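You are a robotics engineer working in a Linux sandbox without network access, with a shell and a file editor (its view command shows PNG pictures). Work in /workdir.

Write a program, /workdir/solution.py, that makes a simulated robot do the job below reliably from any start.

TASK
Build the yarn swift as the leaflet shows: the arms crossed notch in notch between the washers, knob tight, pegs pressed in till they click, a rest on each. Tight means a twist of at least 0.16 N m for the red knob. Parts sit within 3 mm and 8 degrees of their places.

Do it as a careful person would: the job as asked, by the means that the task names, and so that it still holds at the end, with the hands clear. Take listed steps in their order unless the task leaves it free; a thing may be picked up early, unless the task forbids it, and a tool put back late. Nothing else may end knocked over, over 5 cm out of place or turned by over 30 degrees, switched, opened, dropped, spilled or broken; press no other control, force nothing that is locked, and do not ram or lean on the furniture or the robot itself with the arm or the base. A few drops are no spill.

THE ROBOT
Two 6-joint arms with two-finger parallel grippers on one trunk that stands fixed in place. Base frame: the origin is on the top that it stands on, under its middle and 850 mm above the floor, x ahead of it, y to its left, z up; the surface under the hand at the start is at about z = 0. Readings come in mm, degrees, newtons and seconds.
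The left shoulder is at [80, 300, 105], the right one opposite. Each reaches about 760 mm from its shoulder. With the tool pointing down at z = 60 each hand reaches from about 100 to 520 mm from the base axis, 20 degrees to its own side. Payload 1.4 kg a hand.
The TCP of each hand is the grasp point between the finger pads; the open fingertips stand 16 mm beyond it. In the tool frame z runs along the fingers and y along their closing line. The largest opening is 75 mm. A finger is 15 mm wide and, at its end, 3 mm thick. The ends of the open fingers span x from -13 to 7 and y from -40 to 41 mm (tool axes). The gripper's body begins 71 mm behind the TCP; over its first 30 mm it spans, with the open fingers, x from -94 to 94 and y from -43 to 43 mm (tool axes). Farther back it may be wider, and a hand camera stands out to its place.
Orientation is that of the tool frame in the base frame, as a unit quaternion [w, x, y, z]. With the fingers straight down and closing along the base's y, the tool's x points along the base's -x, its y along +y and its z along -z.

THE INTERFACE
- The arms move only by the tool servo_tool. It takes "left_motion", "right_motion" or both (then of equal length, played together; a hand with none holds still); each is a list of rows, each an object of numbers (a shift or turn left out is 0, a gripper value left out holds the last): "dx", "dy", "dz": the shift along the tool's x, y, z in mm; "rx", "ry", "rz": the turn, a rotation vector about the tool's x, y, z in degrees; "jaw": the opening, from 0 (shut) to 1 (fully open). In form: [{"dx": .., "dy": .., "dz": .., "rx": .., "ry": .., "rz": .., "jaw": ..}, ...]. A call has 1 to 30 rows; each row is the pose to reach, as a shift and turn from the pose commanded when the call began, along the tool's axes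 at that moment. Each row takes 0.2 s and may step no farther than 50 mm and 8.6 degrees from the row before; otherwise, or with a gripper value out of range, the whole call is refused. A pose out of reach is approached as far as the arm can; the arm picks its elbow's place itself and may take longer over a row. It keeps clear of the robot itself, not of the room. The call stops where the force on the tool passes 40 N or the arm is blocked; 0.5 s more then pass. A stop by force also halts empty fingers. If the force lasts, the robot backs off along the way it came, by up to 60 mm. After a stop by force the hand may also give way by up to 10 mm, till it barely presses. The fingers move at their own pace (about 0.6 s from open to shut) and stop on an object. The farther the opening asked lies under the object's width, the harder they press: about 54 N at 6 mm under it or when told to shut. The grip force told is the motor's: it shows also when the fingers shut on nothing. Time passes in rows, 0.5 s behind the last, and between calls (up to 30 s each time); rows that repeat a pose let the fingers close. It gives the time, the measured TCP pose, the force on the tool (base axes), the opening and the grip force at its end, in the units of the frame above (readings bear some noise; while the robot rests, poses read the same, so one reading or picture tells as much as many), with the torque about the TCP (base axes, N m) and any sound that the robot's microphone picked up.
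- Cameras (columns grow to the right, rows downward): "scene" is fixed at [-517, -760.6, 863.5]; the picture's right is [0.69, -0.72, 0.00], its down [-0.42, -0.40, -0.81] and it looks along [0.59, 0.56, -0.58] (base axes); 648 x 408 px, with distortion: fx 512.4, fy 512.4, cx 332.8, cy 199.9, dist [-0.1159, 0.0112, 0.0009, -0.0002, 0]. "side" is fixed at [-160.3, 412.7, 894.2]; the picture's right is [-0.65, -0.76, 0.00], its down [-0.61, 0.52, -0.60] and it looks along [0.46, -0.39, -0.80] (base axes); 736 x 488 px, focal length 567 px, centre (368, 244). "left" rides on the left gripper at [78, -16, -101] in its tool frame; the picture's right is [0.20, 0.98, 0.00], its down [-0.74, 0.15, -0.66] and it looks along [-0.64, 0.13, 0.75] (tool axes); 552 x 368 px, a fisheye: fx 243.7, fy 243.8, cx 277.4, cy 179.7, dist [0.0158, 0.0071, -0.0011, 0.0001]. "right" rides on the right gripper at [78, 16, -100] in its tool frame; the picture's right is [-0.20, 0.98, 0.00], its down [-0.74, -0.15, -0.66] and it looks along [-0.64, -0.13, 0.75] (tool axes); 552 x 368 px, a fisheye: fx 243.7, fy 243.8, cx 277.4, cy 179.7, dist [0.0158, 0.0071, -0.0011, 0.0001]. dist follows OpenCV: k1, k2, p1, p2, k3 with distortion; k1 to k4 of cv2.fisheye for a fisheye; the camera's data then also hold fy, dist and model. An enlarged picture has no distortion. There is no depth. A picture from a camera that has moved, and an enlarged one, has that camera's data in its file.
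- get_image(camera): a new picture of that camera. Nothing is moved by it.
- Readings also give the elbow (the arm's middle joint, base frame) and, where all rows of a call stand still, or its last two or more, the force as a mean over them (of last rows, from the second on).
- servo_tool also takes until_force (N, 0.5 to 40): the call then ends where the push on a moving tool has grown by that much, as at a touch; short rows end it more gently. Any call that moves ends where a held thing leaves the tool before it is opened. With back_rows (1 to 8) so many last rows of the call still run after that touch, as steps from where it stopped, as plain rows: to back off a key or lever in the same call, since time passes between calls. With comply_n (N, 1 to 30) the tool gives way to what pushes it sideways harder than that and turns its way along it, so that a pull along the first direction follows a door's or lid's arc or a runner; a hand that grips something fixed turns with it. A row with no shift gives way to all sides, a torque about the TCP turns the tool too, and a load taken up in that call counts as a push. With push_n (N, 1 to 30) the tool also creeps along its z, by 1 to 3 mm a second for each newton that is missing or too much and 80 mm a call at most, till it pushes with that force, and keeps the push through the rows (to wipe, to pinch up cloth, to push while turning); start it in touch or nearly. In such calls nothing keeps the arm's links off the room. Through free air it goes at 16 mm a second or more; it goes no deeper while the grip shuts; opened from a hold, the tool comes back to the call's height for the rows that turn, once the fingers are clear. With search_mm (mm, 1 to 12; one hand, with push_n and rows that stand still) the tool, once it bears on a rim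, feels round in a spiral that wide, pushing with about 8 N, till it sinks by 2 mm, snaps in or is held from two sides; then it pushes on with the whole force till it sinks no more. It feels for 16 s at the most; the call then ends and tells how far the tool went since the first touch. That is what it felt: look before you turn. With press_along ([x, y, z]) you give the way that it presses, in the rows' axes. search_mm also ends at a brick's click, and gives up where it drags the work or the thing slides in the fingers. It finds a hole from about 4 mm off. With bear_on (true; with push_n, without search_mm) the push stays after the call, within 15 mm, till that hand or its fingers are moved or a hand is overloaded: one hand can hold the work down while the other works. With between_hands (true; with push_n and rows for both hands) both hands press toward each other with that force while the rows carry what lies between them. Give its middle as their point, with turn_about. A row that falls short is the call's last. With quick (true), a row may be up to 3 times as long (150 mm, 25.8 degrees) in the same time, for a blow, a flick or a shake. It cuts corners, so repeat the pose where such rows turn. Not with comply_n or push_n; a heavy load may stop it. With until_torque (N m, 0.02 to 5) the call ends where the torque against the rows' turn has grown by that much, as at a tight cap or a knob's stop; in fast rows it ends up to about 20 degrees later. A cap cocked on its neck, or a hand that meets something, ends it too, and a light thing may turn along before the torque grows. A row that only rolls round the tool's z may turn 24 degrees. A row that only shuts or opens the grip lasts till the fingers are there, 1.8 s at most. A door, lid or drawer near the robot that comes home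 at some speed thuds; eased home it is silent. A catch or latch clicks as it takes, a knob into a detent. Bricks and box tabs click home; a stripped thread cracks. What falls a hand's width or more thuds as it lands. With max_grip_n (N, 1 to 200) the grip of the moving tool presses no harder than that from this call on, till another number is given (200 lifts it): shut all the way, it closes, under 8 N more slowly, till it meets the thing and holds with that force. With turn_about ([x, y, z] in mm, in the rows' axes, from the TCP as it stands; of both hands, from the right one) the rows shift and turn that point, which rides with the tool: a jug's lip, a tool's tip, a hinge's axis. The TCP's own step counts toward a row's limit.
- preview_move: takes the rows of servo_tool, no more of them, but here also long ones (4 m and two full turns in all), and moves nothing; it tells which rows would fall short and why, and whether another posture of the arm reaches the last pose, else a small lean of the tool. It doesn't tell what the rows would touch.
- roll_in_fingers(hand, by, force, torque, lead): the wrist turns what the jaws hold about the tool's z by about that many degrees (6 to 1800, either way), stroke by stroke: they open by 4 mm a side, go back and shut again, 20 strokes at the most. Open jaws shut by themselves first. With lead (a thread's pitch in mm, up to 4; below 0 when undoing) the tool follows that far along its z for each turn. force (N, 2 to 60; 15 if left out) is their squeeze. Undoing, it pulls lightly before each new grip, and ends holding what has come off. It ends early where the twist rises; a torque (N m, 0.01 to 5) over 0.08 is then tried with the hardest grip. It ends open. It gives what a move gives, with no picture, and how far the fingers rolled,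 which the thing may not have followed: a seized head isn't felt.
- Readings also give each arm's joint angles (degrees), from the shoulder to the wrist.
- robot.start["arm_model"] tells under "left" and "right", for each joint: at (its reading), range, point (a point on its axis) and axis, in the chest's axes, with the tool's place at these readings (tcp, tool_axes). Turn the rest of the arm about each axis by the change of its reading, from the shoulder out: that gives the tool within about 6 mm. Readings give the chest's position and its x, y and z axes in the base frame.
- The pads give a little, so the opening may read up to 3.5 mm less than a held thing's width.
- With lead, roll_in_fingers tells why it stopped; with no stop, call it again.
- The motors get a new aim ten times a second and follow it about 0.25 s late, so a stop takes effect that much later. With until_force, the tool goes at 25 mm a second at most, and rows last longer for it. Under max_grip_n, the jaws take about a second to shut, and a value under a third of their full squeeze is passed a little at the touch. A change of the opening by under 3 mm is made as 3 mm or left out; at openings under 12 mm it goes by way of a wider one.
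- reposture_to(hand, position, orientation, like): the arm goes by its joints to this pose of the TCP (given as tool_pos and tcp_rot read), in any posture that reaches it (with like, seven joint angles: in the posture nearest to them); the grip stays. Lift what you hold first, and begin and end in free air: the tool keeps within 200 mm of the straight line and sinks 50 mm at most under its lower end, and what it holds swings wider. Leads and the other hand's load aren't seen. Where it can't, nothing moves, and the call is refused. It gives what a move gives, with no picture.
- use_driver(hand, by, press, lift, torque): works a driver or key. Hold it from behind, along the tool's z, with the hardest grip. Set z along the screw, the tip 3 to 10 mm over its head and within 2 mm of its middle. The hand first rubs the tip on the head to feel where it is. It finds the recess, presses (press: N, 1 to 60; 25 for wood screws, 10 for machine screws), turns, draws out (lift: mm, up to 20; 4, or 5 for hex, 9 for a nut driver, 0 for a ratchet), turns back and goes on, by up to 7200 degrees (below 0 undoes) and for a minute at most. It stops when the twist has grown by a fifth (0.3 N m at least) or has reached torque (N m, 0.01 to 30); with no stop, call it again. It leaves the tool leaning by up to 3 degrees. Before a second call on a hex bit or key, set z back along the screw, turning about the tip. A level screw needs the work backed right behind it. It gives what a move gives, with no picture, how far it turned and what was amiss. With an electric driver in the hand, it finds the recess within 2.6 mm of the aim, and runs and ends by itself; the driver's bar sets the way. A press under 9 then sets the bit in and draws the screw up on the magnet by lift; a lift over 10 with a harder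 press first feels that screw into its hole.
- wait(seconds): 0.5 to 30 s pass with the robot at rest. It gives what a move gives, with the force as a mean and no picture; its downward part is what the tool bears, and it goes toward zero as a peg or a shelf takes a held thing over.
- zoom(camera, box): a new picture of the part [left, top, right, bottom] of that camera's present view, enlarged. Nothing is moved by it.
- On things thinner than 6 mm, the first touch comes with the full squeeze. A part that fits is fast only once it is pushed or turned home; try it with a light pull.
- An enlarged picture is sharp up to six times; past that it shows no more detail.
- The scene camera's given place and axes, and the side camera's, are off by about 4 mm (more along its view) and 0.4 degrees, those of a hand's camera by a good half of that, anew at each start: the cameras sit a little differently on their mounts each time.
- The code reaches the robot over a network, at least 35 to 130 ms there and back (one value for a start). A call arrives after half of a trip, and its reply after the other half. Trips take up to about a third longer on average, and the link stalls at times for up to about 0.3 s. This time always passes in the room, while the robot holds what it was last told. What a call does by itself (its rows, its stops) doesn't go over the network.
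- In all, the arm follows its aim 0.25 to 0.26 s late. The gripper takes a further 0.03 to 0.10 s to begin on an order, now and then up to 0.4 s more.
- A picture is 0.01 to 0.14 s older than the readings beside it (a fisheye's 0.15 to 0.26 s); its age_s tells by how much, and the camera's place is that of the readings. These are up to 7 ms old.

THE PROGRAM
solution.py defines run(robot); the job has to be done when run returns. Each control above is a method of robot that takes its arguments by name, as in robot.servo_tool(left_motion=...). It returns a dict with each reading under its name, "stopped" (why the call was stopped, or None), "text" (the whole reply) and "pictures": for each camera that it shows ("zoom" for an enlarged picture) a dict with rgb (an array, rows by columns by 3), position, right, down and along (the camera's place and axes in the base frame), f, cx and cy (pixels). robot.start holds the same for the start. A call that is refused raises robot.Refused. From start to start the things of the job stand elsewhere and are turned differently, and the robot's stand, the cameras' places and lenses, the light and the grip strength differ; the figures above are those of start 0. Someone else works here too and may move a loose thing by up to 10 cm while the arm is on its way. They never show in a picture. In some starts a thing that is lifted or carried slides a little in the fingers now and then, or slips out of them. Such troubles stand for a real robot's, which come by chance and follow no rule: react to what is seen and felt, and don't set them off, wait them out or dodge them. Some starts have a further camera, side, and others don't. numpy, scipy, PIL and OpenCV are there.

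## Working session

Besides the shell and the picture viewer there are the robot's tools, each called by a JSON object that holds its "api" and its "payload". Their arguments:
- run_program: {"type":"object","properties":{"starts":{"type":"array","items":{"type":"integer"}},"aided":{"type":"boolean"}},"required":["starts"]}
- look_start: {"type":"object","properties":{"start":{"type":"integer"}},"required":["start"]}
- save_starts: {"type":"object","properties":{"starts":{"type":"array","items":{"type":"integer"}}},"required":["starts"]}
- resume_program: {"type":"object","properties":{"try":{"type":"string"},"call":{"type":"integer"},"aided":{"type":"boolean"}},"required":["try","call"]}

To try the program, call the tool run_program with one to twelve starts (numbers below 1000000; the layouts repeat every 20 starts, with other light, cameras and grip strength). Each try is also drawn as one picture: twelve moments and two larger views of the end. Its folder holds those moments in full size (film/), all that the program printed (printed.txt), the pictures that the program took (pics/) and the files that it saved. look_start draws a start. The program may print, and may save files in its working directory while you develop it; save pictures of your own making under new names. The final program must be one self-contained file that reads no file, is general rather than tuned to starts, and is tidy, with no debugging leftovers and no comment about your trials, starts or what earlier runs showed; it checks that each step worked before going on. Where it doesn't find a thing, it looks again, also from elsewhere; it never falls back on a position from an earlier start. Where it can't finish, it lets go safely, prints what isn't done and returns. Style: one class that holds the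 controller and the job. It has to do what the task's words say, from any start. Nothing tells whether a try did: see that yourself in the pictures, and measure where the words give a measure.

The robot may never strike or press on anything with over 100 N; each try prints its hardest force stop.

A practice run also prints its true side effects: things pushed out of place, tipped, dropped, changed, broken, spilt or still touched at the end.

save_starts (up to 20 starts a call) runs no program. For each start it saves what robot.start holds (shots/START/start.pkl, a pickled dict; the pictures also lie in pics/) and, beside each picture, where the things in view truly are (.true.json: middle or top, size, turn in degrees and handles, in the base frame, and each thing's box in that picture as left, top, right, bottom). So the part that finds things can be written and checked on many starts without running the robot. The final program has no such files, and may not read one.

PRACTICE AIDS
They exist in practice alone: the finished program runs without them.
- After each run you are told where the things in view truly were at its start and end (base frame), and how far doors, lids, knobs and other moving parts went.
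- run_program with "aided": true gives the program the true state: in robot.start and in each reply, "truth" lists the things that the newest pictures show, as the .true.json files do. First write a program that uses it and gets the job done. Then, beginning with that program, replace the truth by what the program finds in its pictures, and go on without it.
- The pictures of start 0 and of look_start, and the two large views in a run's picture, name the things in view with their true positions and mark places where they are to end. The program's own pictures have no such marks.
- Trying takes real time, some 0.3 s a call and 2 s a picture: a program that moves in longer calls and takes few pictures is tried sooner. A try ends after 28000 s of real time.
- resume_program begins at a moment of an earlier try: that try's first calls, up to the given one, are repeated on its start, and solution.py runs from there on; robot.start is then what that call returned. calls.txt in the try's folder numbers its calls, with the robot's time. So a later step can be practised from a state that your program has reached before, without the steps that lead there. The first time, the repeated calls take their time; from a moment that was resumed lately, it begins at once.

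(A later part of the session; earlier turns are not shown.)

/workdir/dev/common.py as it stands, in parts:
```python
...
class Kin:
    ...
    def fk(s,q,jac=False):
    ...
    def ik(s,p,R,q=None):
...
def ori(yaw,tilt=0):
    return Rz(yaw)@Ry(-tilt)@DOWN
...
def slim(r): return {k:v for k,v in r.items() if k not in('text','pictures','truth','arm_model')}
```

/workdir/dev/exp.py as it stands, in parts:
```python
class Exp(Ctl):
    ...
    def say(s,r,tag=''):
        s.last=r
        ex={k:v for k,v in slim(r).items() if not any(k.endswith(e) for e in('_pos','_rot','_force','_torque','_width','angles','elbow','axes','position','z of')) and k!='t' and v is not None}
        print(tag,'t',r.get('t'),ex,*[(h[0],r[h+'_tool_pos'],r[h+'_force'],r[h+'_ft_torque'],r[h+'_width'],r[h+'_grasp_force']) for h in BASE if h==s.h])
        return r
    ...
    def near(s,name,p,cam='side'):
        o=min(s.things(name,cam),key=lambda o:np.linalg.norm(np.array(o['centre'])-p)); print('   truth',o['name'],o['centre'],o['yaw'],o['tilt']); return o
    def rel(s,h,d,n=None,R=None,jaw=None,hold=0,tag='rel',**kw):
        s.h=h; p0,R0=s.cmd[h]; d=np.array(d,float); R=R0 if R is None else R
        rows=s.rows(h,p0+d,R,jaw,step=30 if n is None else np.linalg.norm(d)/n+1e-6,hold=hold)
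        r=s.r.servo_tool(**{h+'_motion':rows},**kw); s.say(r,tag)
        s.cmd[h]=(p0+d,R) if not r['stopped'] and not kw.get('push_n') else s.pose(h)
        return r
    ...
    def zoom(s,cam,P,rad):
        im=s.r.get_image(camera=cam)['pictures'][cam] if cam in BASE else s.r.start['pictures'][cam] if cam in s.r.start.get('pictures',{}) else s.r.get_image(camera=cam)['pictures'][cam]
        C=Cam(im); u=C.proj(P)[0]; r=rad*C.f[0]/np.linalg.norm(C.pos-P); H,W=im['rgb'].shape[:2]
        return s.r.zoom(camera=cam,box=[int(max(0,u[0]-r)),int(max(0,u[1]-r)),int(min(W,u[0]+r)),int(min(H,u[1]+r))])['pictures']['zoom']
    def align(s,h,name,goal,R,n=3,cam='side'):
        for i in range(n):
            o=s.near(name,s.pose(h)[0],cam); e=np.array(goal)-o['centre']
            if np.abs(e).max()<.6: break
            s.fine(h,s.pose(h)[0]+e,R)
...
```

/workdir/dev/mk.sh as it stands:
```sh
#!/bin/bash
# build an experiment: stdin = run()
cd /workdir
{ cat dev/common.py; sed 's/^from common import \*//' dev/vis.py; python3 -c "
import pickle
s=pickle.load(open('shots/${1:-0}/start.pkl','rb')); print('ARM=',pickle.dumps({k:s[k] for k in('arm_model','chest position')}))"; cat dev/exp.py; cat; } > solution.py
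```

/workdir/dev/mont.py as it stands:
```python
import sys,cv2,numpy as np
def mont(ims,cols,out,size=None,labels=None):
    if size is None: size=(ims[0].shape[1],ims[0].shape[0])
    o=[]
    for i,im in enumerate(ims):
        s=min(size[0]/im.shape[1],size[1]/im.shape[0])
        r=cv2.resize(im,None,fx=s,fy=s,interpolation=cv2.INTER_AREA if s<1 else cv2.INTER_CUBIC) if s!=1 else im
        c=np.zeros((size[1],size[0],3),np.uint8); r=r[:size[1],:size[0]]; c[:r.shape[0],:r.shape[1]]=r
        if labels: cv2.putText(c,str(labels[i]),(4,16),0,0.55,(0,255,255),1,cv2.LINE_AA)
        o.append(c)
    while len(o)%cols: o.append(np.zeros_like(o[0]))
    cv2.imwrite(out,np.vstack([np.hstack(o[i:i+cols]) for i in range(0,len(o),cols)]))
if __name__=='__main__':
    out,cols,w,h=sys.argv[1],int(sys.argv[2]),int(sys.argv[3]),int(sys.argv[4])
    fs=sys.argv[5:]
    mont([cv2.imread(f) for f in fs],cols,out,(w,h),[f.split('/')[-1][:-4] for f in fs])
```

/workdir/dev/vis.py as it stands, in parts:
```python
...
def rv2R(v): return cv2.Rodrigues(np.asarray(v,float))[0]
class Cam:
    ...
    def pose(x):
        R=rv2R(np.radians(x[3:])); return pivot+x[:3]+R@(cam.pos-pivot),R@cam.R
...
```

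View /tmp/m.png

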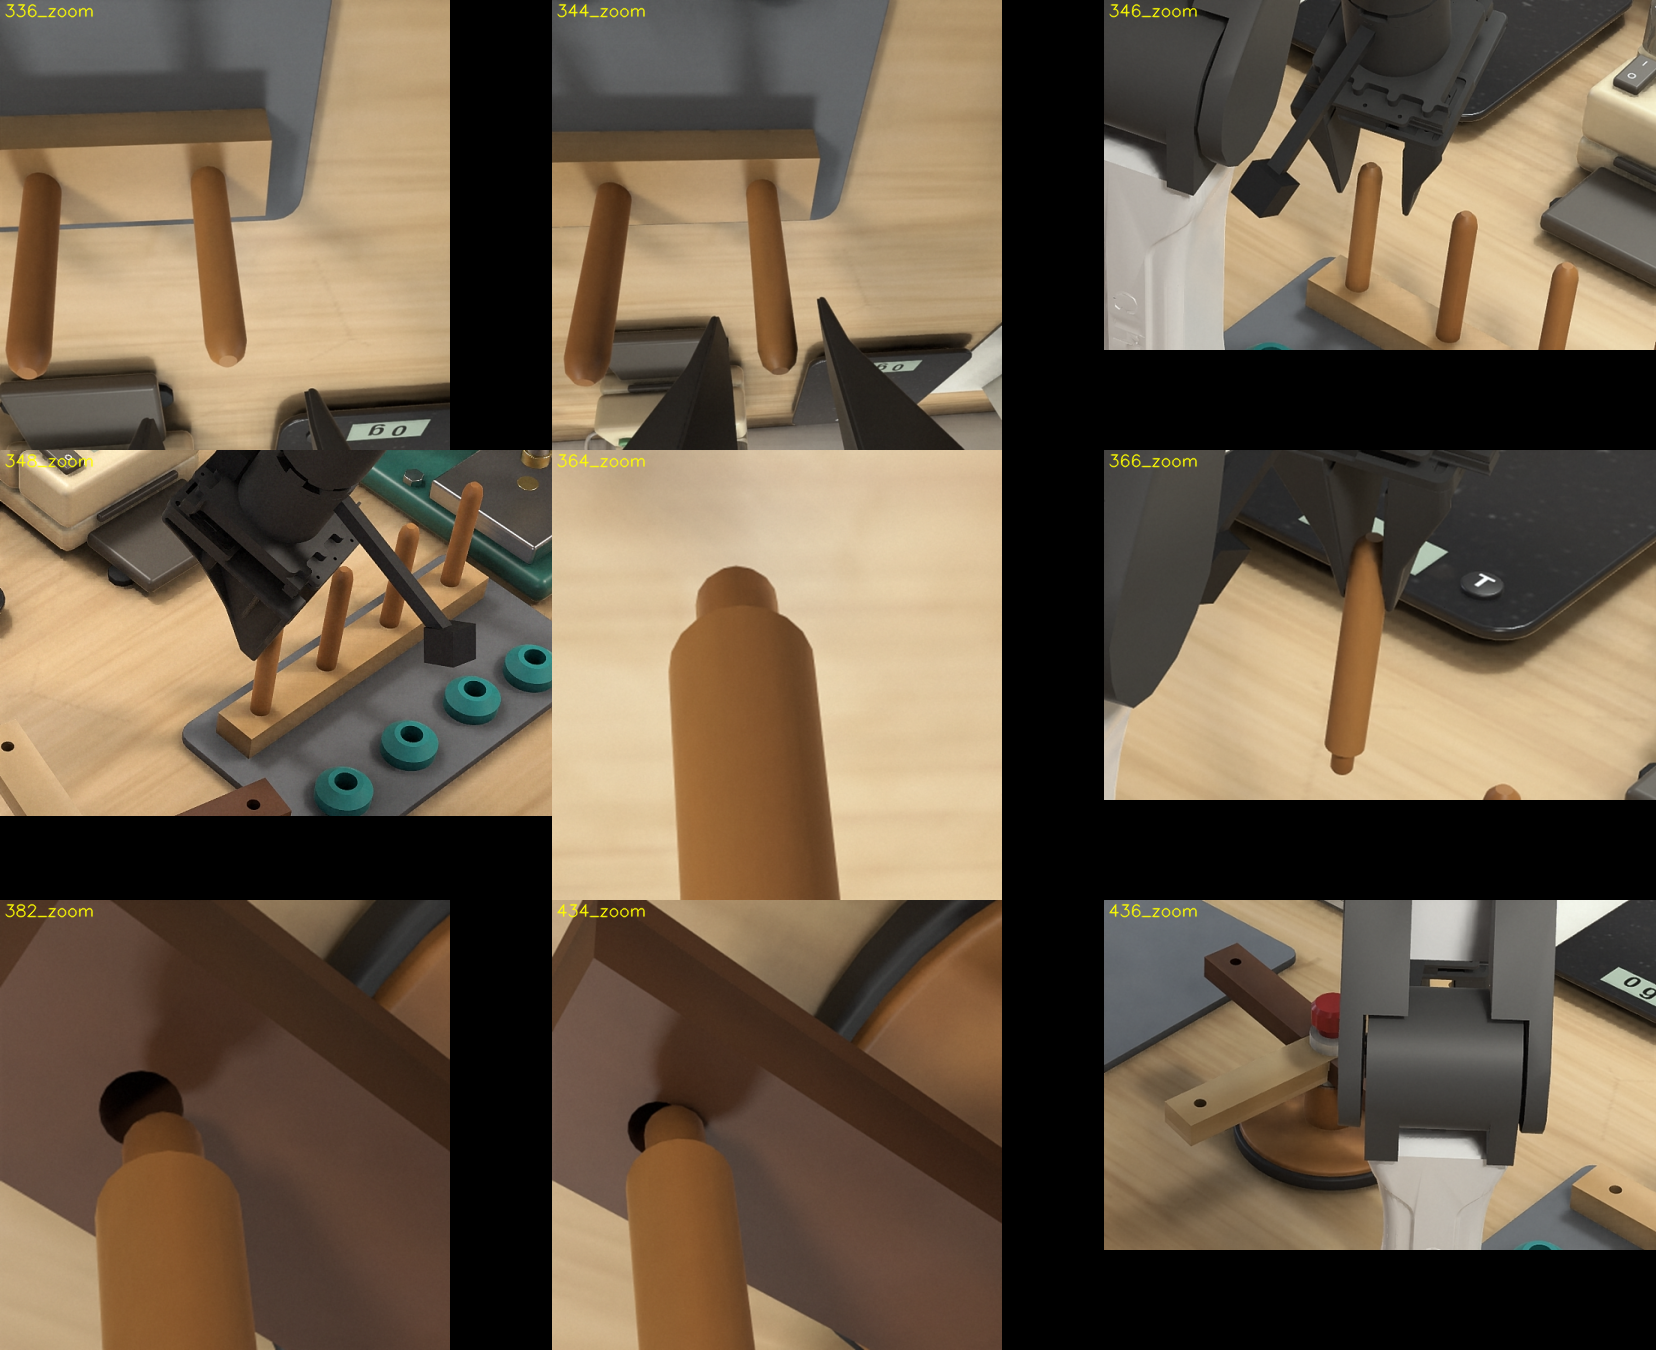

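```bash
cd /workdir; grep -n ' 43[4-7]\.. s' runs/016_start0/calls.txt
dev/mk.sh <<'EOF'
def run(robot):
    c=Exp(robot); h='right'; c.h=h
    a=c.near('dark',[285,-20,68],'side'); y=np.radians(a['yaw']); H=np.array([a['centre'][0]+112*np.cos(y),a['centre'][1]-.5+112*np.sin(y),77])
    R=ori(38,20); print(H)
    c.align(h,'swift peg',H+[0,0,49.5+6],R,cam=h,n=3); c.zoom(h,H,15)
    for i in range(20):
        r=c.rel(h,[0,0,-3.],n=2,hold=2); T=robot.get_image(camera='side')['truth']
        print('   ',[(o['name'][:5],o['centre'],o['yaw'],o['tilt']) for o in T if 'dark' in o['name'] or 'base' in o['name'] or ('swift peg' in o['name'] and o['centre'][0]<320)])
        if r['stopped']: break
    c.zoom(h,H,25); c.zoom('side',[285,-60,60],120)
EOF
```

```text
330:330 435.6 s servo_tool
331:331 435.7 s get_image
332:332 435.8 s get_image
333:333 435.9 s zoom
334:334 436.0 s get_image
335:335 437.4 s servo_tool
336:336 437.6 s get_image
337:337 437.7 s get_image
338:338 437.8 s get_image
```

{"api": "resume_program", "payload": {"try": "runs/016_start0", "call": 330, "aided": true}}

```text
start 0: the program ran to its end; ended at 492 s after 58 calls; force stops 0; side effects: sw peg0 is still touched; picture: runs/017_start0/film.png
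truly, at the start (base frame, mm): swift base middle [285.0, -20.0, 50.0], turned 0.0 degrees; dark swift arm middle [320.0, 285.0, 17.0], turned -90.0 degrees; nylon washer middle [251.0, 373.0, 13.0], turned -90.0 degrees; yarn rest middle [265.0, -226.0, 16.0], turned -90.0 degrees; yarn rest middle [265.0, -290.0, 16.0], turned -90.0 degrees; pale swift arm middle [395.0, 285.0, 17.0], turned -90.0 degrees; nylon washer middle [254.0, 288.0, 13.0], turned -18.0 degrees; yarn rest middle [265.0, -354.0, 16.0], turned -90.0 degrees; yarn rest middle [258.0, -409.0, 16.0], turned -15.0 degrees; swift peg middle [345.0, -226.0, 67.0], turned -90.0 degrees; swift peg middle [345.0, -290.0, 67.0], turned -90.0 degrees; swift peg middle [345.0, -354.0, 67.0], turned -90.0 degrees; swift peg middle [345.0, -418.0, 67.0], turned -90.0 degrees; red knob middle [235.0, 195.0, 20.0], turned -90.0 degrees; peg board middle [305.0, -322.0, 14.0], turned -90.0 degrees; arm board middle [305.0, 285.0, 4.0], turned -90.0 degrees
truly, at the end (base frame, mm): swift base middle [287.0, -22.0, 50.0], turned -3.0 degrees; dark swift arm middle [287.0, -22.0, 69.0], turned -88.0 degrees; nylon washer middle [287.0, -22.0, 82.0], turned -76.0 degrees; yarn rest middle [265.0, -226.0, 16.0], turned -90.0 degrees; yarn rest middle [265.0, -290.0, 16.0], turned -90.0 degrees; pale swift arm middle [287.0, -21.0, 68.0], turned 2.0 degrees; yarn rest middle [265.0, -354.0, 16.0], turned -90.0 degrees; yarn rest middle [258.0, -409.0, 16.0], turned -15.0 degrees; swift peg middle [288.0, -133.0, 110.0], turned -61.0 degrees; swift peg middle [345.0, -290.0, 67.0], turned -90.0 degrees; swift peg middle [345.0, -354.0, 67.0], turned -90.0 degrees; swift peg middle [345.0, -418.0, 67.0],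 turned -90.0 degrees; red knob middle [287.0, -22.0, 98.0], turned -90.0 degrees; arm board middle [305.0, 285.0, 4.0], turned -90.0 degrees; peg board middle [305.0, -322.0, 14.0], turned -90.0 degrees; parcel scale tare button middle [564.0, -145.0, 19.0], slid to -0.0 (shut 0.0, open 2.0)
truly, parts that move: label printer power switch turns from -7 (shut) to 7 (open) degrees: -7 at the start, -7 to -7 on the way, -7 at the end; parcel scale tare button slides from 0 (shut) to 2 (open) mm: -0 at the start, -0 to -0 on the way, -0 at the end
0.2 {'left_mean force': [0.22, -0.05, -0.01], 'right_mean force': [0.53, -0.4, 12.47]} ('r', [271.3, -137.7, 145.9], [0.2, -1.5, 11.7], [-0.13, 0.14, 0.01], 12.7, 53.8)
    [('swift', [287.0, -22.0, 50.0], -3.0, 0), ('dark ', [287.0, -22.0, 69.0], -98.0, 4), ('swift', [269.0, -133.0, 112.0], -64.0, 3)]
rel t 481.7 {'left_mean force': [0.07, -0.31, 0.19], 'right_mean force': [-0.34, -1.05, 14.79]} ('r', [272.1, -137.8, 145.1], [-1.0, -1.1, 14.2], [-0.15, 0.15, 0.04], 12.7, 53.2)
    [('swift', [287.0, -22.0, 50.0], -3.0, 0), ('dark ', [287.0, -22.0, 69.0], -97.0, 4), ('swift', [271.0, -134.0, 111.0], -64.0, 4)]
rel t 483.2 {'left_mean force': [0.16, -0.18, -0.27], 'right_mean force': [-0.31, -1.15, 15.37]} ('r', [274.1, -138.3, 144.6], [-0.5, -1.9, 15.5], [-0.12, 0.21, 0.04], 12.7, 53.9)
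    [('swift', [287.0, -22.0, 50.0], -3.0, 0), ('dark ', [287.0, -22.0, 69.0], -96.0, 4), ('swift', [273.0, -134.0, 111.0], -64.0, 4)]
rel t 484.8 {'left_mean force': [0.31, -0.17, -0.08], 'right_mean force': [-0.7, -1.67, 16.96]} ('r', [275.8, -137.5, 144.1], [-0.1, -1.8, 16.4], [-0.17, 0.16, 0.06], 12.7, 53.5)
    [('swift', [287.0, -22.0, 50.0], -3.0, 0), ('dark ', [287.0, -22.0, 69.0], -94.0, 4), ('swift', [275.0, -134.0, 111.0], -64.0, 4)]
rel t 486.3 {'left_mean force': [0.09, -0.43, 0.04], 'right_mean force': [-0.78, -2.44, 17.25]} ('r', [278.4, -137.4, 143.9], [-2.1, -2.4, 17.7], [-0.12, 0.18, 0.05], 12.7, 53.8)
    [('swift', [287.0, -22.0, 50.0], -3.0, 0), ('dark ', [287.0, -22.0, 69.0], -93.0, 4), ('swift', [278.0, -134.0, 111.0], -63.0, 4)]
rel t 487.8 {'left_mean force': [0.25, -0.3, 0.29], 'right_mean force': [-1.09, -2.72, 18.06]} ('r', [280.8, -136.6, 143.6], [-1.3, -3.4, 17.6], [-0.12, 0.16, 0.06], 12.7, 54.1)
    [('swift', [287.0, -22.0, 50.0], -3.0, 0), ('dark ', [287.0, -22.0, 69.0], -91.0, 4), ('swift', [281.0, -133.0, 111.0], -63.0, 4)]
rel t 489.4 {'left_mean force': [0.17, -0.48, 0.2], 'right_mean force': [-1.4, -2.75, 18.78]} ('r', [284.0, -136.2, 143.1], [-0.2, -3.1, 18.5], [-0.18, 0.15, 0.04], 12.7, 54.3)
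    [('swift', [287.0, -22.0, 50.0], -3.0, 0), ('dark ', [287.0, -22.0, 69.0], -90.0, 4), ('swift', [284.0, -133.0, 111.0], -62.0, 4)]
rel t 490.9 {'left_mean force': [0.03, -0.28, 0.13], 'right_mean force': [-1.41, -2.91, 18.82]} ('r', [287.7, -135.6, 141.9], [-1.3, -3.3, 18.6], [-0.14, 0.12, 0.07], 12.7, 53.7)
    [('swift', [287.0, -22.0, 50.0], -3.0, 0), ('dark ', [287.0, -22.0, 69.0], -88.0, 4), ('swift', [287.0, -133.0, 110.0], -62.0, 4)]
```

```bash
cd /workdir; d=$(ls -d runs/*|tail -1); sed -e "s/'left_mean force': \[[^]]*\], //" $d/printed.txt | cut -c1-200 | head -36
```

```text
   truth dark swift arm [287.0, -21.0, 68.0] -102.0 0
[ 263.71389063 -131.05253128   77.        ]
   truth swift peg [262.0, -129.0, 132.0] -64.0 0
   fine [ 0.1 -0.6 -0.1] [ 0.5 -0.4  0.3]
   truth swift peg [263.0, -131.0, 133.0] -64.0 1
   fine [-0.1 -1.   0.8] [ 0.9 -0.4  0.3]
   fine [-0.4  1.1  0.2] [-0.2  0.1  0. ]
   fine [ 1.5 -0.4  0.3] [ 0.2 -0.   0.2]
   fine [-1.4 -0.4 -1. ] [ 0.   0.2 -0.2]
   truth swift peg [262.0, -132.0, 131.0] -64.0 0
   fine [-0.   0.4  1.3] [ 0.9 -0.5  0.3]
   fine [-0.1 -1.4 -0.1] [-0.   0.1  0.1]
   fine [-0.4  0.5 -0.7] [ 0.   0.2 -0.1]
rel t 461.9 {'right_mean force': [2.72, 2.42, 2.8]} ('r', [268.4, -135.7, 164.3], [3.5, 2.7, 3.4], [-0.04, 0.06, -0.04], 12.7, 54.5)
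    [('swift', [287.0, -22.0, 50.0], -3.0, 0), ('dark ', [287.0, -21.0, 68.0], -102.0, 0), ('swift', [264.0, -131.0, 129.0], -64.0, 0)]
rel t 463.4 {'right_mean force': [3.04, 2.94, 2.84]} ('r', [267.9, -136.0, 161.2], [3.2, 1.8, 2.7], [-0.06, 0.06, -0.03], 12.7, 53.9)
    [('swift', [287.0, -22.0, 50.0], -3.0, 0), ('dark ', [287.0, -21.0, 68.0], -102.0, 0), ('swift', [263.0, -131.0, 126.0], -64.0, 0)]
rel t 464.9 {'right_mean force': [2.7, 2.48, 3.05]} ('r', [267.9, -136.3, 159.4], [2.2, 2.9, 3.5], [-0.04, 0.04, -0.01], 12.7, 54.4)
    [('swift', [287.0, -22.0, 50.0], -3.0, 0), ('dark ', [287.0, -22.0, 68.0], -102.0, 1), ('swift', [263.0, -131.0, 124.0], -64.0, 0)]
rel t 466.4 {'right_mean force': [2.62, 2.37, 3.44]} ('r', [267.5, -136.1, 155.9], [2.3, 2.6, 3.7], [-0.07, 0.07, 0.01], 12.7, 53.6)
    [('swift', [287.0, -22.0, 50.0], -3.0, 0), ('dark ', [287.0, -22.0, 69.0], -102.0, 2), ('swift', [263.0, -131.0, 121.0], -64.0, 0)]
rel t 468.0 {'right_mean force': [2.71, 2.36, 4.46]} ('r', [267.9, -136.0, 154.2], [1.9, 2.9, 4.1], [-0.08, 0.08, -0.02], 12.7, 53.7)
    [('swift', [287.0, -22.0, 50.0], -3.0, 0), ('dark ', [287.0, -22.0, 69.0], -102.0, 3), ('swift', [263.0, -131.0, 119.0], -64.0, 0)]
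rel t 469.5 {'right_mean force': [2.35, 1.97, 4.9]} ('r', [267.6, -136.2, 153.1], [2.8, 1.9, 4.3], [-0.08, 0.08, -0.04], 12.7, 54.3)
    [('swift', [287.0, -22.0, 50.0], -3.0, 0), ('dark ', [287.0, -22.0, 69.0], -102.0, 3), ('swift', [263.0, -131.0, 118.0], -64.0, 0)]
rel t 471.0 {'right_mean force': [2.06, 1.62, 6.03]} ('r', [267.8, -136.4, 151.8], [1.7, 2.1, 5.8], [-0.04, 0.12, 0.0], 12.7, 54.3)
    [('swift', [287.0, -22.0, 50.0], -3.0, 0), ('dark ', [287.0, -22.0, 69.0], -102.0, 3), ('swift', [263.0, -132.0, 117.0], -64.0, 0)]
rel t 472.6 {'right_mean force': [1.74, 2.0, 7.03]} ('r', [268.0, -136.8, 149.8], [1.7, 1.3, 6.1], [-0.1, 0.08, -0.04], 12.7, 53.8)
    [('swift', [287.0, -22.0, 50.0], -3.0, 0), ('dark ', [287.0, -22.0, 69.0], -102.0, 3), ('swift', [264.0, -132.0, 115.0], -64.0, 1)]
rel t 474.1 {'right_mean force': [1.65, 1.11, 7.78]} ('r', [268.2, -137.1, 148.7], [1.2, 0.7, 7.7], [-0.08, 0.14, -0.01], 12.7, 53.5)
    [('swift', [287.0, -22.0, 50.0], -3.0, 0), ('dark ', [287.0, -22.0, 69.0], -101.0, 4), ('swift', [264.0, -132.0, 114.0], -64.0, 1)]
rel t 475.6 {'right_mean force': [1.07, 0.87, 9.12]} ('r', [268.9, -137.1, 147.9], [1.4, 1.4, 8.7], [-0.12, 0.15, -0.02], 12.7, 53.9)
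    [('swift', [287.0, -22.0, 50.0], -3.0, 0), ('dark ', [287.0, -22.0, 69.0], -100.0, 4), ('swift', [265.0, -132.0, 113.0], -64.0, 1)]
rel t 477.1 {'right_mean force': [1.01, 0.41, 10.06]} ('r', [269.2, -137.5, 146.8], [1.0, 0.2, 9.8], [-0.13, 0.16, -0.01], 12.7, 54.1)
    [('swift', [287.0, -22.0, 50.0], -3.0, 0), ('dark ', [287.0, -22.0, 69.0], -100.0, 4), ('swift', [266.0, -133.0, 113.0], -64.0, 2)]
rel t 478.7 {'right_mean force': [0.59, 0.06, 10.96]} ('r', [270.6, -137.8, 146.0], [0.2, 0.3, 11.4], [-0.13, 0.14, 0.02], 12.7, 54.3)
```

```bash
cd /workdir; d=$(ls -d runs/*|tail -1); tail -5 $d/printed.txt | cut -c1-400;  python3 dev/mont.py /tmp/m.png 3 552 450 $(ls $d/pics/*zoom.png); tail -5 $d/calls.txt
```

```text
    [('swift', [287.0, -22.0, 50.0], -3.0, 0), ('dark ', [287.0, -22.0, 69.0], -91.0, 4), ('swift', [281.0, -133.0, 111.0], -63.0, 4)]
rel t 489.4 {'left_mean force': [0.17, -0.48, 0.2], 'right_mean force': [-1.4, -2.75, 18.78]} ('r', [284.0, -136.2, 143.1], [-0.2, -3.1, 18.5], [-0.18, 0.15, 0.04], 12.7, 54.3)
    [('swift', [287.0, -22.0, 50.0], -3.0, 0), ('dark ', [287.0, -22.0, 69.0], -90.0, 4), ('swift', [284.0, -133.0, 111.0], -62.0, 4)]
rel t 490.9 {'left_mean force': [0.03, -0.28, 0.13], 'right_mean force': [-1.41, -2.91, 18.82]} ('r', [287.7, -135.6, 141.9], [-1.3, -3.3, 18.6], [-0.14, 0.12, 0.07], 12.7, 53.7)
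    [('swift', [287.0, -22.0, 50.0], -3.0, 0), ('dark ', [287.0, -22.0, 69.0], -88.0, 4), ('swift', [287.0, -133.0, 110.0], -62.0, 4)]
384 491.0 s get_image
385 491.1 s get_image
386 491.2 s zoom
387 491.3 s get_image
388 491.4 s zoom
```

View /tmp/m.png

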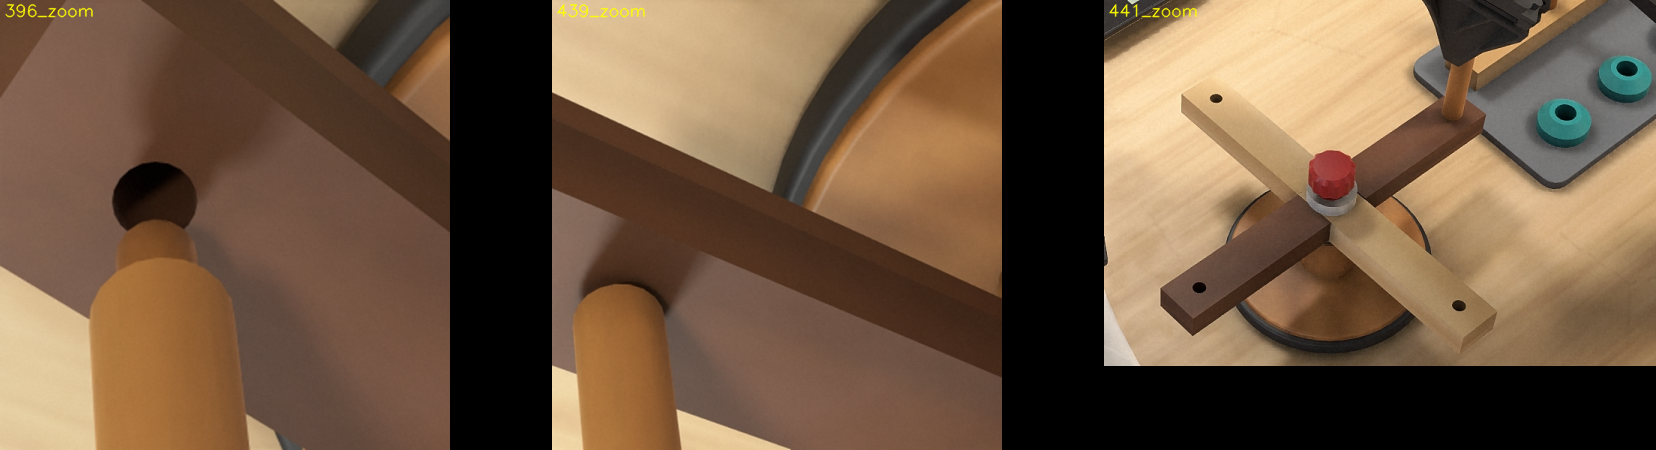

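```bash
cd /workdir; dev/mk.sh <<'EOF'
def run(robot):
    c=Exp(robot); h='right'; c.h=h; K=c.K[h]
    p,R=c.pose(h); L=[]
    # known commanded pose: unknown offset at start -> log differences
    def go(d,rv):
        r=robot.servo_tool(right_motion=[dict(zip(('dx','dy','dz','rx','ry','rz'),map(float,list(d)+list(rv))))]*4); L.append((d,rv,slim(r))); return r
    go([0,0,0],[0,0,0])
    for i in range(12):
        r=go(R.T@[-2,0,-3],[0,0,0]); c.say(r); T=robot.get_image(camera='side')['truth']
        print('   ',[(o['name'][:5],o['centre'],o['yaw'],o['tilt']) for o in T if 'dark' in o['name'] or 'base' in o['name'] or ('swift peg' in o['name'] and o['centre'][0]<320)])
        if r['stopped']: break
    c.zoom('side',[285,-60,60],120); c.zoom('scene',[285,-60,60],120)
    pickle.dump(L,open('log.pkl','wb'))
EOF
```

```text
(no output)
```

{"api": "resume_program", "payload": {"try": "runs/017_start0", "call": 383, "aided": true}}

```text
start 0: the program ran to its end; ended at 511 s after 29 calls; force stops 0; side effects: sw peg0 is still touched; picture: runs/018_start0/film.png
truly, at the start (base frame, mm): swift base middle [285.0, -20.0, 50.0], turned 0.0 degrees; dark swift arm middle [320.0, 285.0, 17.0], turned -90.0 degrees; nylon washer middle [251.0, 373.0, 13.0], turned -90.0 degrees; yarn rest middle [265.0, -226.0, 16.0], turned -90.0 degrees; yarn rest middle [265.0, -290.0, 16.0], turned -90.0 degrees; pale swift arm middle [395.0, 285.0, 17.0], turned -90.0 degrees; nylon washer middle [254.0, 288.0, 13.0], turned -18.0 degrees; yarn rest middle [265.0, -354.0, 16.0], turned -90.0 degrees; yarn rest middle [258.0, -409.0, 16.0], turned -15.0 degrees; swift peg middle [345.0, -226.0, 67.0], turned -90.0 degrees; swift peg middle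 [345.0, -290.0, 67.0], turned -90.0 degrees; swift peg middle [345.0, -354.0, 67.0], turned -90.0 degrees; swift peg middle [345.0, -418.0, 67.0], turned -90.0 degrees; red knob middle [235.0, 195.0, 20.0], turned -90.0 degrees; peg board middle [305.0, -322.0, 14.0], turned -90.0 degrees; arm board middle [305.0, 285.0, 4.0], turned -90.0 degrees
truly, at the end (base frame, mm): swift base middle [287.0, -21.0, 50.0], turned -3.0 degrees; dark swift arm middle [287.0, -21.0, 69.0], turned -80.0 degrees; nylon washer middle [287.0, -22.0, 82.0], turned -69.0 degrees; yarn rest middle [265.0, -226.0, 16.0], turned -90.0 degrees; yarn rest middle [265.0, -290.0, 16.0], turned -90.0 degrees; pale swift arm middle [287.0, -21.0, 68.0], turned 9.0 degrees; nylon washer middle [288.0, -21.0, 55.0], turned -5.0 degrees; yarn rest middle [265.0, -354.0, 16.0], turned -90.0 degrees; yarn rest middle [258.0, -409.0, 16.0], turned -15.0 degrees; swift peg middle [302.0, -131.0, 111.0], turned -54.0 degrees; swift peg middle [345.0, -290.0, 67.0], turned -90.0 degrees; swift peg middle [345.0, -354.0, 67.0], turned -90.0 degrees; swift peg middle [345.0, -418.0, 67.0], turned -90.0 degrees; red knob middle [287.0, -21.0, 98.0], turned -90.0 degrees; arm board middle [305.0, 285.0, 4.0], turned -90.0 degrees; peg board middle [305.0, -322.0, 14.0], turned -90.0 degrees
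truly, parts that move: parcel scale tare button slides from 0 (shut) to 2 (open) mm: -0 at the start, -0 to -0 on the way, -0 at the end
3.0, -132.0, 110.0], -60.0, 5)]
 t 499.9 {'left_mean force': [-0.09, -0.25, 0.16], 'right_mean force': [1.29, -7.65, 21.89]} ('r', [293.4, -134.8, 138.8], [0.8, -6.1, 21.3], [0.09, 0.21, 0.2], 12.7, 54.3)
    [('swift', [287.0, -21.0, 50.0], -3.0, 0), ('dark ', [287.0, -22.0, 69.0], -84.0, 4), ('swift', [294.0, -132.0, 110.0], -60.0, 5)]
 t 501.4 {'left_mean force': [0.21, 0.01, -0.14], 'right_mean force': [0.65, -8.16, 22.48]} ('r', [294.3, -135.0, 137.7], [0.9, -8.0, 22.7], [0.12, 0.19, 0.26], 12.7, 54.3)
    [('swift', [287.0, -21.0, 50.0], -3.0, 0), ('dark ', [287.0, -21.0, 69.0], -84.0, 4), ('swift', [295.0, -132.0, 110.0], -59.0, 6)]
 t 502.9 {'left_mean force': [0.25, 0.14, 0.01], 'right_mean force': [0.98, -8.89, 23.09]} ('r', [294.2, -135.2, 137.1], [1.3, -8.3, 22.8], [0.19, 0.22, 0.3], 12.7, 54.1)
    [('swift', [287.0, -21.0, 50.0], -3.0, 0), ('dark ', [287.0, -21.0, 69.0], -83.0, 4), ('swift', [296.0, -132.0, 110.0], -59.0, 6)]
 t 504.4 {'left_mean force': [0.16, -0.19, 0.37], 'right_mean force': [1.31, -9.07, 23.48]} ('r', [293.4, -135.5, 136.2], [1.4, -9.0, 23.4], [0.19, 0.25, 0.25], 12.7, 54.2)
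    [('swift', [287.0, -21.0, 50.0], -3.0, 0), ('dark ', [287.0, -21.0, 69.0], -83.0, 4), ('swift', [296.0, -132.0, 110.0], -59.0, 6)]
 t 506.0 {'left_mean force': [0.22, -0.5, 0.35], 'right_mean force': [1.34, -9.73, 24.34]} ('r', [294.1, -135.3, 135.8], [0.7, -10.8, 25.2], [0.32, 0.28, 0.25], 12.7, 54.1)
    [('swift', [287.0, -21.0, 50.0], -3.0, 0), ('dark ', [287.0, -21.0, 69.0], -83.0, 4), ('swift', [296.0, -132.0, 111.0], -59.0, 6)]
 t 507.5 {'left_mean force': [0.13, -0.26, 0.16], 'right_mean force': [1.06, -10.77, 25.45]} ('r', [295.0, -135.1, 135.4], [1.3, -10.9, 26.0], [0.27, 0.31, 0.29], 12.7, 54.1)
    [('swift', [287.0, -21.0, 50.0], -3.0, 0), ('dark ', [287.0, -21.0, 69.0], -82.0, 4), ('swift', [297.0, -132.0, 110.0], -58.0, 7)]
 t 509.0 {'left_mean force': [0.21, -0.09, 0.13], 'right_mean force': [2.09, -10.49, 24.37]} ('r', [299.2, -134.3, 134.6], [2.0, -10.8, 24.2], [0.31, 0.21, 0.18], 12.7, 54.3)
    [('swift', [287.0, -21.0, 50.0], -3.0, 0), ('dark ', [287.0, -21.0, 69.0], -81.0, 4), ('swift', [301.0, -131.0, 111.0], -56.0, 6)]
 t 510.5 {'left_mean force': [0.26, -0.17, -0.33], 'right_mean force': [2.69, -10.98, 24.54]} ('r', [300.2, -134.0, 134.2], [3.1, -10.6, 24.9], [0.3, 0.23, 0.17], 12.7, 54.3)
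    [('swift', [287.0, -21.0, 50.0], -3.0, 0), ('dark ', [287.0, -21.0, 69.0], -80.0, 4), ('swift', [302.0, -131.0, 111.0], -55.0, 6)]
```

```bash
cd /workdir; d=$(ls -d runs/*|tail -1); head -9 $d/printed.txt | cut -c1-300;  python3 dev/mont.py /tmp/m.png 2 736 490 $(ls $d/pics/*zoom.png); python3 - <<'EOF'
import sys; sys.path.insert(0,'dev')
from common import *
s=pickle.load(open('shots/0/start.pkl','rb')); K=Kin(s,'right')
L=pickle.load(open('runs/018_start0/log.pkl','rb'))
R=ori(38,20); pc=np.array([268.4,-135.7,164.3+3-60]); 
Q=[];T=[]
for d,rv,r in L:
    pc=pc+R@np.array(d); q=np.array(r['right_joint angles'])[Kin.J]; qc=K.ik(pc,R,q)[0]
    _,_,J,_=K.fk(q,True); J[:3]/=1000
    tau=J.T@np.r_[r['right_force'],r['right_ft_torque']]
    print(np.round(qc-q,1),np.round(tau,2))
    Q.append(qc-q);T.append(tau)
Q=np.array(Q);T=np.array(T)
for j in range(6): print(j,np.polyfit(np.radians(Q[:,j]),-T[:,j],1), -T[:,j].mean()/np.radians(Q[:,j].mean()))
EOF
```

```text
 t 493.8 {'left_mean force': [0.3, 0.01, -0.07], 'right_mean force': [-0.28, -3.81, 18.65]} ('r', [290.2, -135.0, 141.0], [0.3, -3.8, 18.4], [-0.06, 0.11, 0.16], 12.7, 54.1)
    [('swift', [287.0, -22.0, 50.0], -3.0, 0), ('dark ', [287.0, -22.0, 69.0], -86.0, 4), ('swift', [290.0, -133.0, 110.0], -61.0, 5)]
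 t 495.3 {'left_mean force': [0.25, -0.13, -0.15], 'right_mean force': [0.54, -4.98, 19.3]} ('r', [291.1, -135.0, 139.9], [1.0, -4.9, 18.7], [-0.03, 0.13, 0.18], 12.7, 54.2)
    [('swift', [287.0, -22.0, 50.0], -3.0, 0), ('dark ', [287.0, -22.0, 69.0], -86.0, 4), ('swift', [291.0, -133.0, 110.0], -61.0, 5)]
 t 496.9 {'left_mean force': [0.2, -0.13, -0.11], 'right_mean force': [0.92, -5.72, 20.27]} ('r', [291.7, -135.0, 139.4], [1.1, -6.2, 20.1], [0.0, 0.14, 0.21], 12.7, 54.1)
    [('swift', [287.0, -22.0, 50.0], -3.0, 0), ('dark ', [287.0, -22.0, 69.0], -85.0, 4), ('swift', [292.0, -132.0, 110.0], -61.0, 5)]
 t 498.4 {'left_mean force': [0.18, -0.32, 0.07], 'right_mean force': [0.91, -6.81, 21.3]} ('r', [292.4, -134.7, 139.2], [0.6, -6.6, 20.2], [0.06, 0.17, 0.21], 12.7, 53.8)
    [('swift', [287.0, -21.0, 50.0], -3.0, 0), ('dark ', [287.0, -22.0, 69.0], -85.0, 4), ('swift', [293.0, -132.0, 110.0], -60.0, 5)]
 t 499.9 {'left_mean force': [-0.09, -0.25, 0.16], 'right_mean force': [1.29, -7.65, 21.89]} ('r', [293.4, -134.8, 138.8], [0.8, -6.1, 21.3], [0.09, 0.21, 0.2], 12.7, 54.3)
[ 0.7  3.5  3.3  0.9 -2.6  2.2] [-0.42 -4.72 -5.14 -0.52  0.44 -0.22]
[ 1.   3.6  3.4  1.6 -2.7  2.5] [-0.76 -4.79 -5.46 -0.8   0.61 -0.33]
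[ 1.3  3.9  3.3  2.2 -2.8  2.8] [-1.12 -4.89 -5.59 -0.86  0.79 -0.38]
[ 1.6  3.9  3.7  2.5 -2.9  3.1] [-1.41 -5.31 -5.97 -0.87  0.95 -0.45]
[ 1.6  4.2  3.7  3.  -3.4  3.2] [-1.42 -5.37 -5.93 -0.81  0.93 -0.42]
[ 1.9  4.4  3.9  3.4 -3.7  3.3] [-1.36 -5.66 -6.46 -1.06  0.88 -0.38]
[ 2.1  4.5  3.9  3.9 -4.1  3.6] [-1.76 -6.1  -6.78 -1.03  1.14 -0.5 ]
[ 2.1  4.5  4.3  4.  -4.7  3.6] [-1.86 -6.15 -6.9  -1.12  1.17 -0.52]
[ 2.1  4.7  4.3  4.2 -5.3  3.6] [-2.08 -6.27 -7.02 -1.11  1.33 -0.51]
[ 2.3  5.   4.5  4.6 -5.6  3.5] [-2.4  -6.87 -7.41 -1.04  1.45 -0.49]
[ 2.5  5.   4.6  5.  -6.   3.6] [-2.48 -7.03 -7.78 -1.21  1.55 -0.56]
[ 2.5  4.8  4.7  6.3 -7.4  3.3] [-2.73 -6.72 -7.46 -1.36  1.74 -0.49]
[ 2.6  4.8  4.9  6.7 -7.9  3.6] [-2.89 -6.89 -7.96 -1.69  1.87 -0.51]
0 [70.51194058 -0.54838056] 53.65854575232609
1 [93.31700677 -1.21213331] 77.42350492014113
2 [ 9.47812392e+01 -8.01085862e-02] 93.64537227811563
3 [9.2885692 0.4332218] 15.95872852790717
4 [13.26942636 -0.08837392] 14.382831551875528
5 [10.64574305 -0.15713369] 7.8564543566946305
```

View /tmp/m.png

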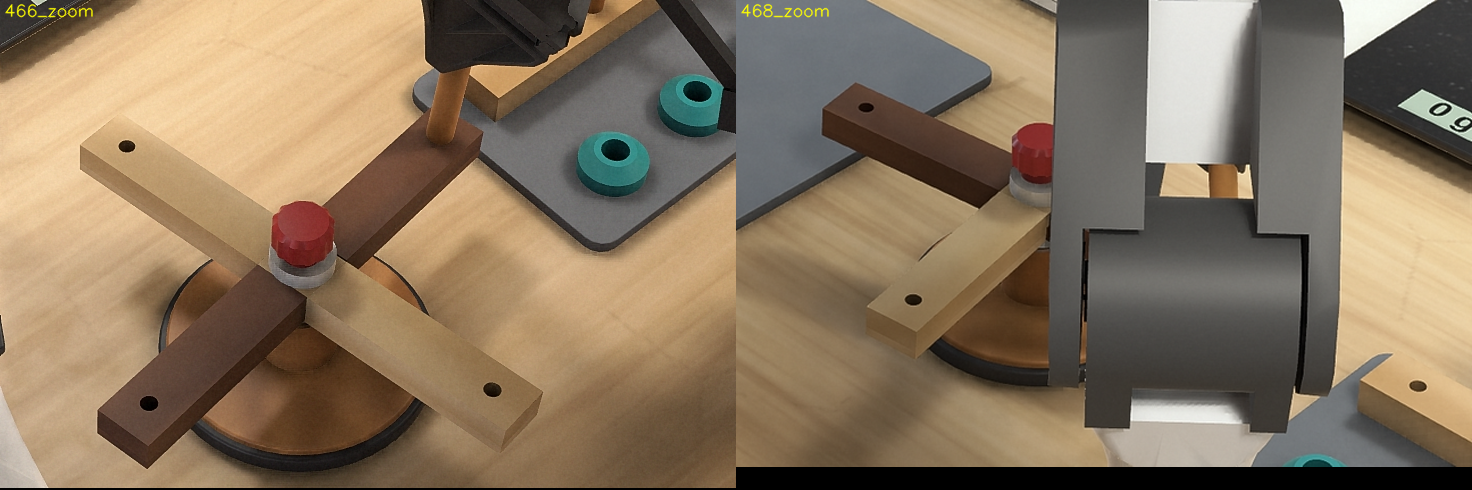

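```bash
cd /workdir; grep -n ' 469\.. s' runs/017_start0/calls.txt
cat >> dev/exp.py <<'EOF'
    def goq(s,h,q,n=3,hold=2,**kw):
        p,R=s.K[h].fk(q); s.h=h
        rows=s.rows(h,p,R,step=max(1e-3,np.linalg.norm(p-s.cmd[h][0])/n+1e-6),hold=hold)
        r=s.r.servo_tool(**{h+'_motion':rows},**kw); s.say(r,'goq'); s.cmd[h]=(p,R) if not r['stopped'] else s.pose(h); return r
    def push(s,h,p,R,F,**kw):
        K=s.K[h]; q=K.ik(p,R,np.array(s.last[h+'_joint angles'])[Kin.J])[0]; J=K.fk(q,True)[2]
        return s.goq(h,q+np.degrees(J[:3].T@np.array(F,float)/1000/np.array([80,80,80,10,10,10])),**kw)
    def show(s):
        T=s.r.get_image(camera='side')['truth']
        print('   ',[(o['name'][:9],o['centre'],o['yaw'],o['tilt']) for o in T if 'dark' in o['name'] or 'base' in o['name'] or ('swift peg' in o['name'] and o['centre'][2]>90) or ('rest' in o['name'] and o['centre'][2]>40)])
EOF
dev/mk.sh <<'EOF'
def run(robot):
    c=Exp(robot); h='right'; c.h=h
    # re-base the commanded pose
    r=robot.servo_tool(right_motion=[dict(dz=0)]*2); c.last=r
    q=np.array(r['right_joint angles'])[Kin.J]; J=c.K[h].fk(q,True)[2]; J[:3]/=1000
    tau=J.T@np.r_[r['right_mean force'],r['right_ft_torque']]
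    c.cmd[h]=c.K[h].fk(q-np.degrees(tau/np.array([80,80,80,10,10,10]))); print(c.cmd[h][0])
    p0,R0=c.pose(h); u=np.array([np.cos(np.radians(-102)),np.sin(np.radians(-102)),0])
    Rl=rv2R(np.radians(3)*np.cross([0,0,1],u)); ax=Rl@[0,0,1.]; tip=p0-[0,0,84]
    for F in (6,9,12,15,18,21,24,27,30,33,15,0):
        dz=c.pose(h)[0][2]-p0[2]
        r=c.push(h,tip+ax*(84+dz),Rl@R0,-ax*F); c.show()
    c.rel(h,[0,0,0],jaw=.5); c.show(); c.zoom(h,[265,-131,77],25); c.zoom('side',[285,-60,60],120)
EOF
```

```text
355:355 469.5 s servo_tool
356:356 469.6 s get_image
```

{"api": "resume_program", "payload": {"try": "runs/017_start0", "call": 355, "aided": true}}

```text
start 0: the program ran to its end; ended at 493 s after 31 calls; force stops 0; side effects: none; picture: runs/019_start0/film.png
truly, at the start (base frame, mm): swift base middle [285.0, -20.0, 50.0], turned 0.0 degrees; dark swift arm middle [320.0, 285.0, 17.0], turned -90.0 degrees; nylon washer middle [251.0, 373.0, 13.0], turned -90.0 degrees; yarn rest middle [265.0, -226.0, 16.0], turned -90.0 degrees; yarn rest middle [265.0, -290.0, 16.0], turned -90.0 degrees; pale swift arm middle [395.0, 285.0, 17.0], turned -90.0 degrees; nylon washer middle [254.0, 288.0, 13.0], turned -18.0 degrees; yarn rest middle [265.0, -354.0, 16.0], turned -90.0 degrees; yarn rest middle [258.0, -409.0, 16.0], turned -15.0 degrees; swift peg middle [345.0, -226.0, 67.0], turned -90.0 degrees; swift peg middle [345.0, -290.0, 67.0], turned -90.0 degrees; swift peg middle [345.0, -354.0, 67.0], turned -90.0 degrees; swift peg middle [345.0, -418.0, 67.0], turned -90.0 degrees; red knob middle [235.0, 195.0, 20.0], turned -90.0 degrees; peg board middle [305.0, -322.0, 14.0], turned -90.0 degrees; arm board middle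 [305.0, 285.0, 4.0], turned -90.0 degrees
truly, at the end (base frame, mm): swift base middle [287.0, -22.0, 50.0], turned -3.0 degrees; dark swift arm middle [287.0, -22.0, 68.0], turned -92.0 degrees; nylon washer middle [287.0, -21.0, 81.0], turned -80.0 degrees; yarn rest middle [265.0, -226.0, 16.0], turned -90.0 degrees; yarn rest middle [265.0, -290.0, 16.0], turned -90.0 degrees; pale swift arm middle [287.0, -21.0, 68.0], turned -2.0 degrees; yarn rest middle [265.0, -354.0, 16.0], turned -90.0 degrees; yarn rest middle [258.0, -409.0, 16.0], turned -15.0 degrees; swift peg middle [281.0, -132.0, 116.0], turned -63.0 degrees; swift peg middle [345.0, -290.0, 67.0], turned -90.0 degrees; swift peg middle [345.0, -354.0, 67.0], turned -90.0 degrees; swift peg middle [345.0, -418.0, 67.0], turned -90.0 degrees; red knob middle [287.0, -22.0, 98.0], turned -90.0 degrees; arm board middle [305.0, 285.0, 4.0], turned -90.0 degrees; peg board middle [305.0, -322.0, 14.0], turned -90.0 degrees; yarn swift leaflet middle [600.0, 208.0, 133.0], turned -90.0 degrees
r', [274.0, -139.9, 140.7], [0.3, -2.7, 17.8], [-0.06, 0.14, 0.02], 12.7, 54.2)
    [('swift bas', [287.0, -22.0, 50.0], -3.0, 0), ('dark swif', [287.0, -22.0, 69.0], -96.0, 5), ('swift peg', [273.0, -135.0, 108.0], -64.0, 4)]
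goq t 482.5 {'left_mean force': [0.23, -0.19, -0.23], 'right_mean force': [-0.16, -2.1, 20.43]} ('r', [275.1, -140.3, 138.2], [-1.2, -3.1, 20.7], [-0.1, 0.11, 0.04], 12.7, 53.9)
    [('swift bas', [287.0, -22.0, 50.0], -3.0, 0), ('dark swif', [287.0, -22.0, 69.0], -96.0, 5), ('swift peg', [273.0, -135.0, 107.0], -64.0, 4)]
goq t 484.2 {'left_mean force': [0.32, -0.25, -0.25], 'right_mean force': [-0.55, -2.92, 23.57]} ('r', [275.0, -141.1, 135.8], [-0.6, -4.0, 23.5], [-0.02, 0.11, 0.08], 12.7, 53.4)
    [('swift bas', [287.0, -22.0, 50.0], -3.0, 0), ('dark swif', [287.0, -22.0, 69.0], -95.0, 5), ('swift peg', [274.0, -135.0, 107.0], -64.0, 4)]
goq t 485.9 {'left_mean force': [0.24, -0.25, -0.09], 'right_mean force': [-1.65, -3.17, 26.22]} ('r', [276.8, -140.7, 135.0], [-0.2, -2.6, 26.2], [0.0, 0.11, 0.03], 12.7, 53.6)
    [('swift bas', [287.0, -22.0, 50.0], -3.0, 0), ('dark swif', [287.0, -22.0, 69.0], -94.0, 5), ('swift peg', [276.0, -135.0, 107.0], -64.0, 3)]
goq t 487.9 {'left_mean force': [-0.1, 0.07, -0.01], 'right_mean force': [-1.98, -3.98, 27.15]} ('r', [277.8, -140.9, 134.7], [-1.7, -3.8, 27.2], [0.03, 0.12, 0.0], 12.7, 54.0)
    [('swift bas', [287.0, -22.0, 50.0], -3.0, 0), ('dark swif', [287.0, -22.0, 69.0], -93.0, 5), ('swift peg', [278.0, -135.0, 107.0], -63.0, 4)]
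goq t 489.7 {'left_mean force': [-0.03, 0.13, -0.41], 'right_mean force': [-1.26, -3.82, 15.69]} ('r', [280.7, -139.0, 140.8], [-0.3, -4.0, 15.7], [-0.17, 0.18, 0.02], 12.7, 54.5)
    [('swift bas', [287.0, -22.0, 50.0], -3.0, 0), ('dark swif', [287.0, -22.0, 69.0], -92.0, 5), ('swift peg', [280.0, -135.0, 108.0], -63.0, 3)]
goq t 491.5 {'left_mean force': [0.04, -0.1, -0.03], 'right_mean force': [0.91, -2.95, 2.31]} ('r', [281.2, -138.6, 143.6], [0.9, -3.7, 1.8], [-0.23, 0.09, 0.07], 12.7, 53.9)
    [('swift bas', [287.0, -22.0, 50.0], -3.0, 0), ('dark swif', [287.0, -22.0, 69.0], -92.0, 3), ('swift peg', [280.0, -135.0, 110.0], -63.0, 4)]
rel t 492.6 {'left_mean force': [-0.01, -0.19, -0.01], 'right_mean force': [0.5, -1.22, 0.15]} ('r', [283.6, -129.5, 146.0], [0.8, -1.2, -1.0], [-0.09, 0.03, 0.03], 37.8, 0.2)
    [('swift bas', [287.0, -22.0, 50.0], -3.0, 0), ('dark swif', [287.0, -22.0, 68.0], -92.0, 0), ('swift peg', [281.0, -132.0, 116.0], -63.0, 3)]
```

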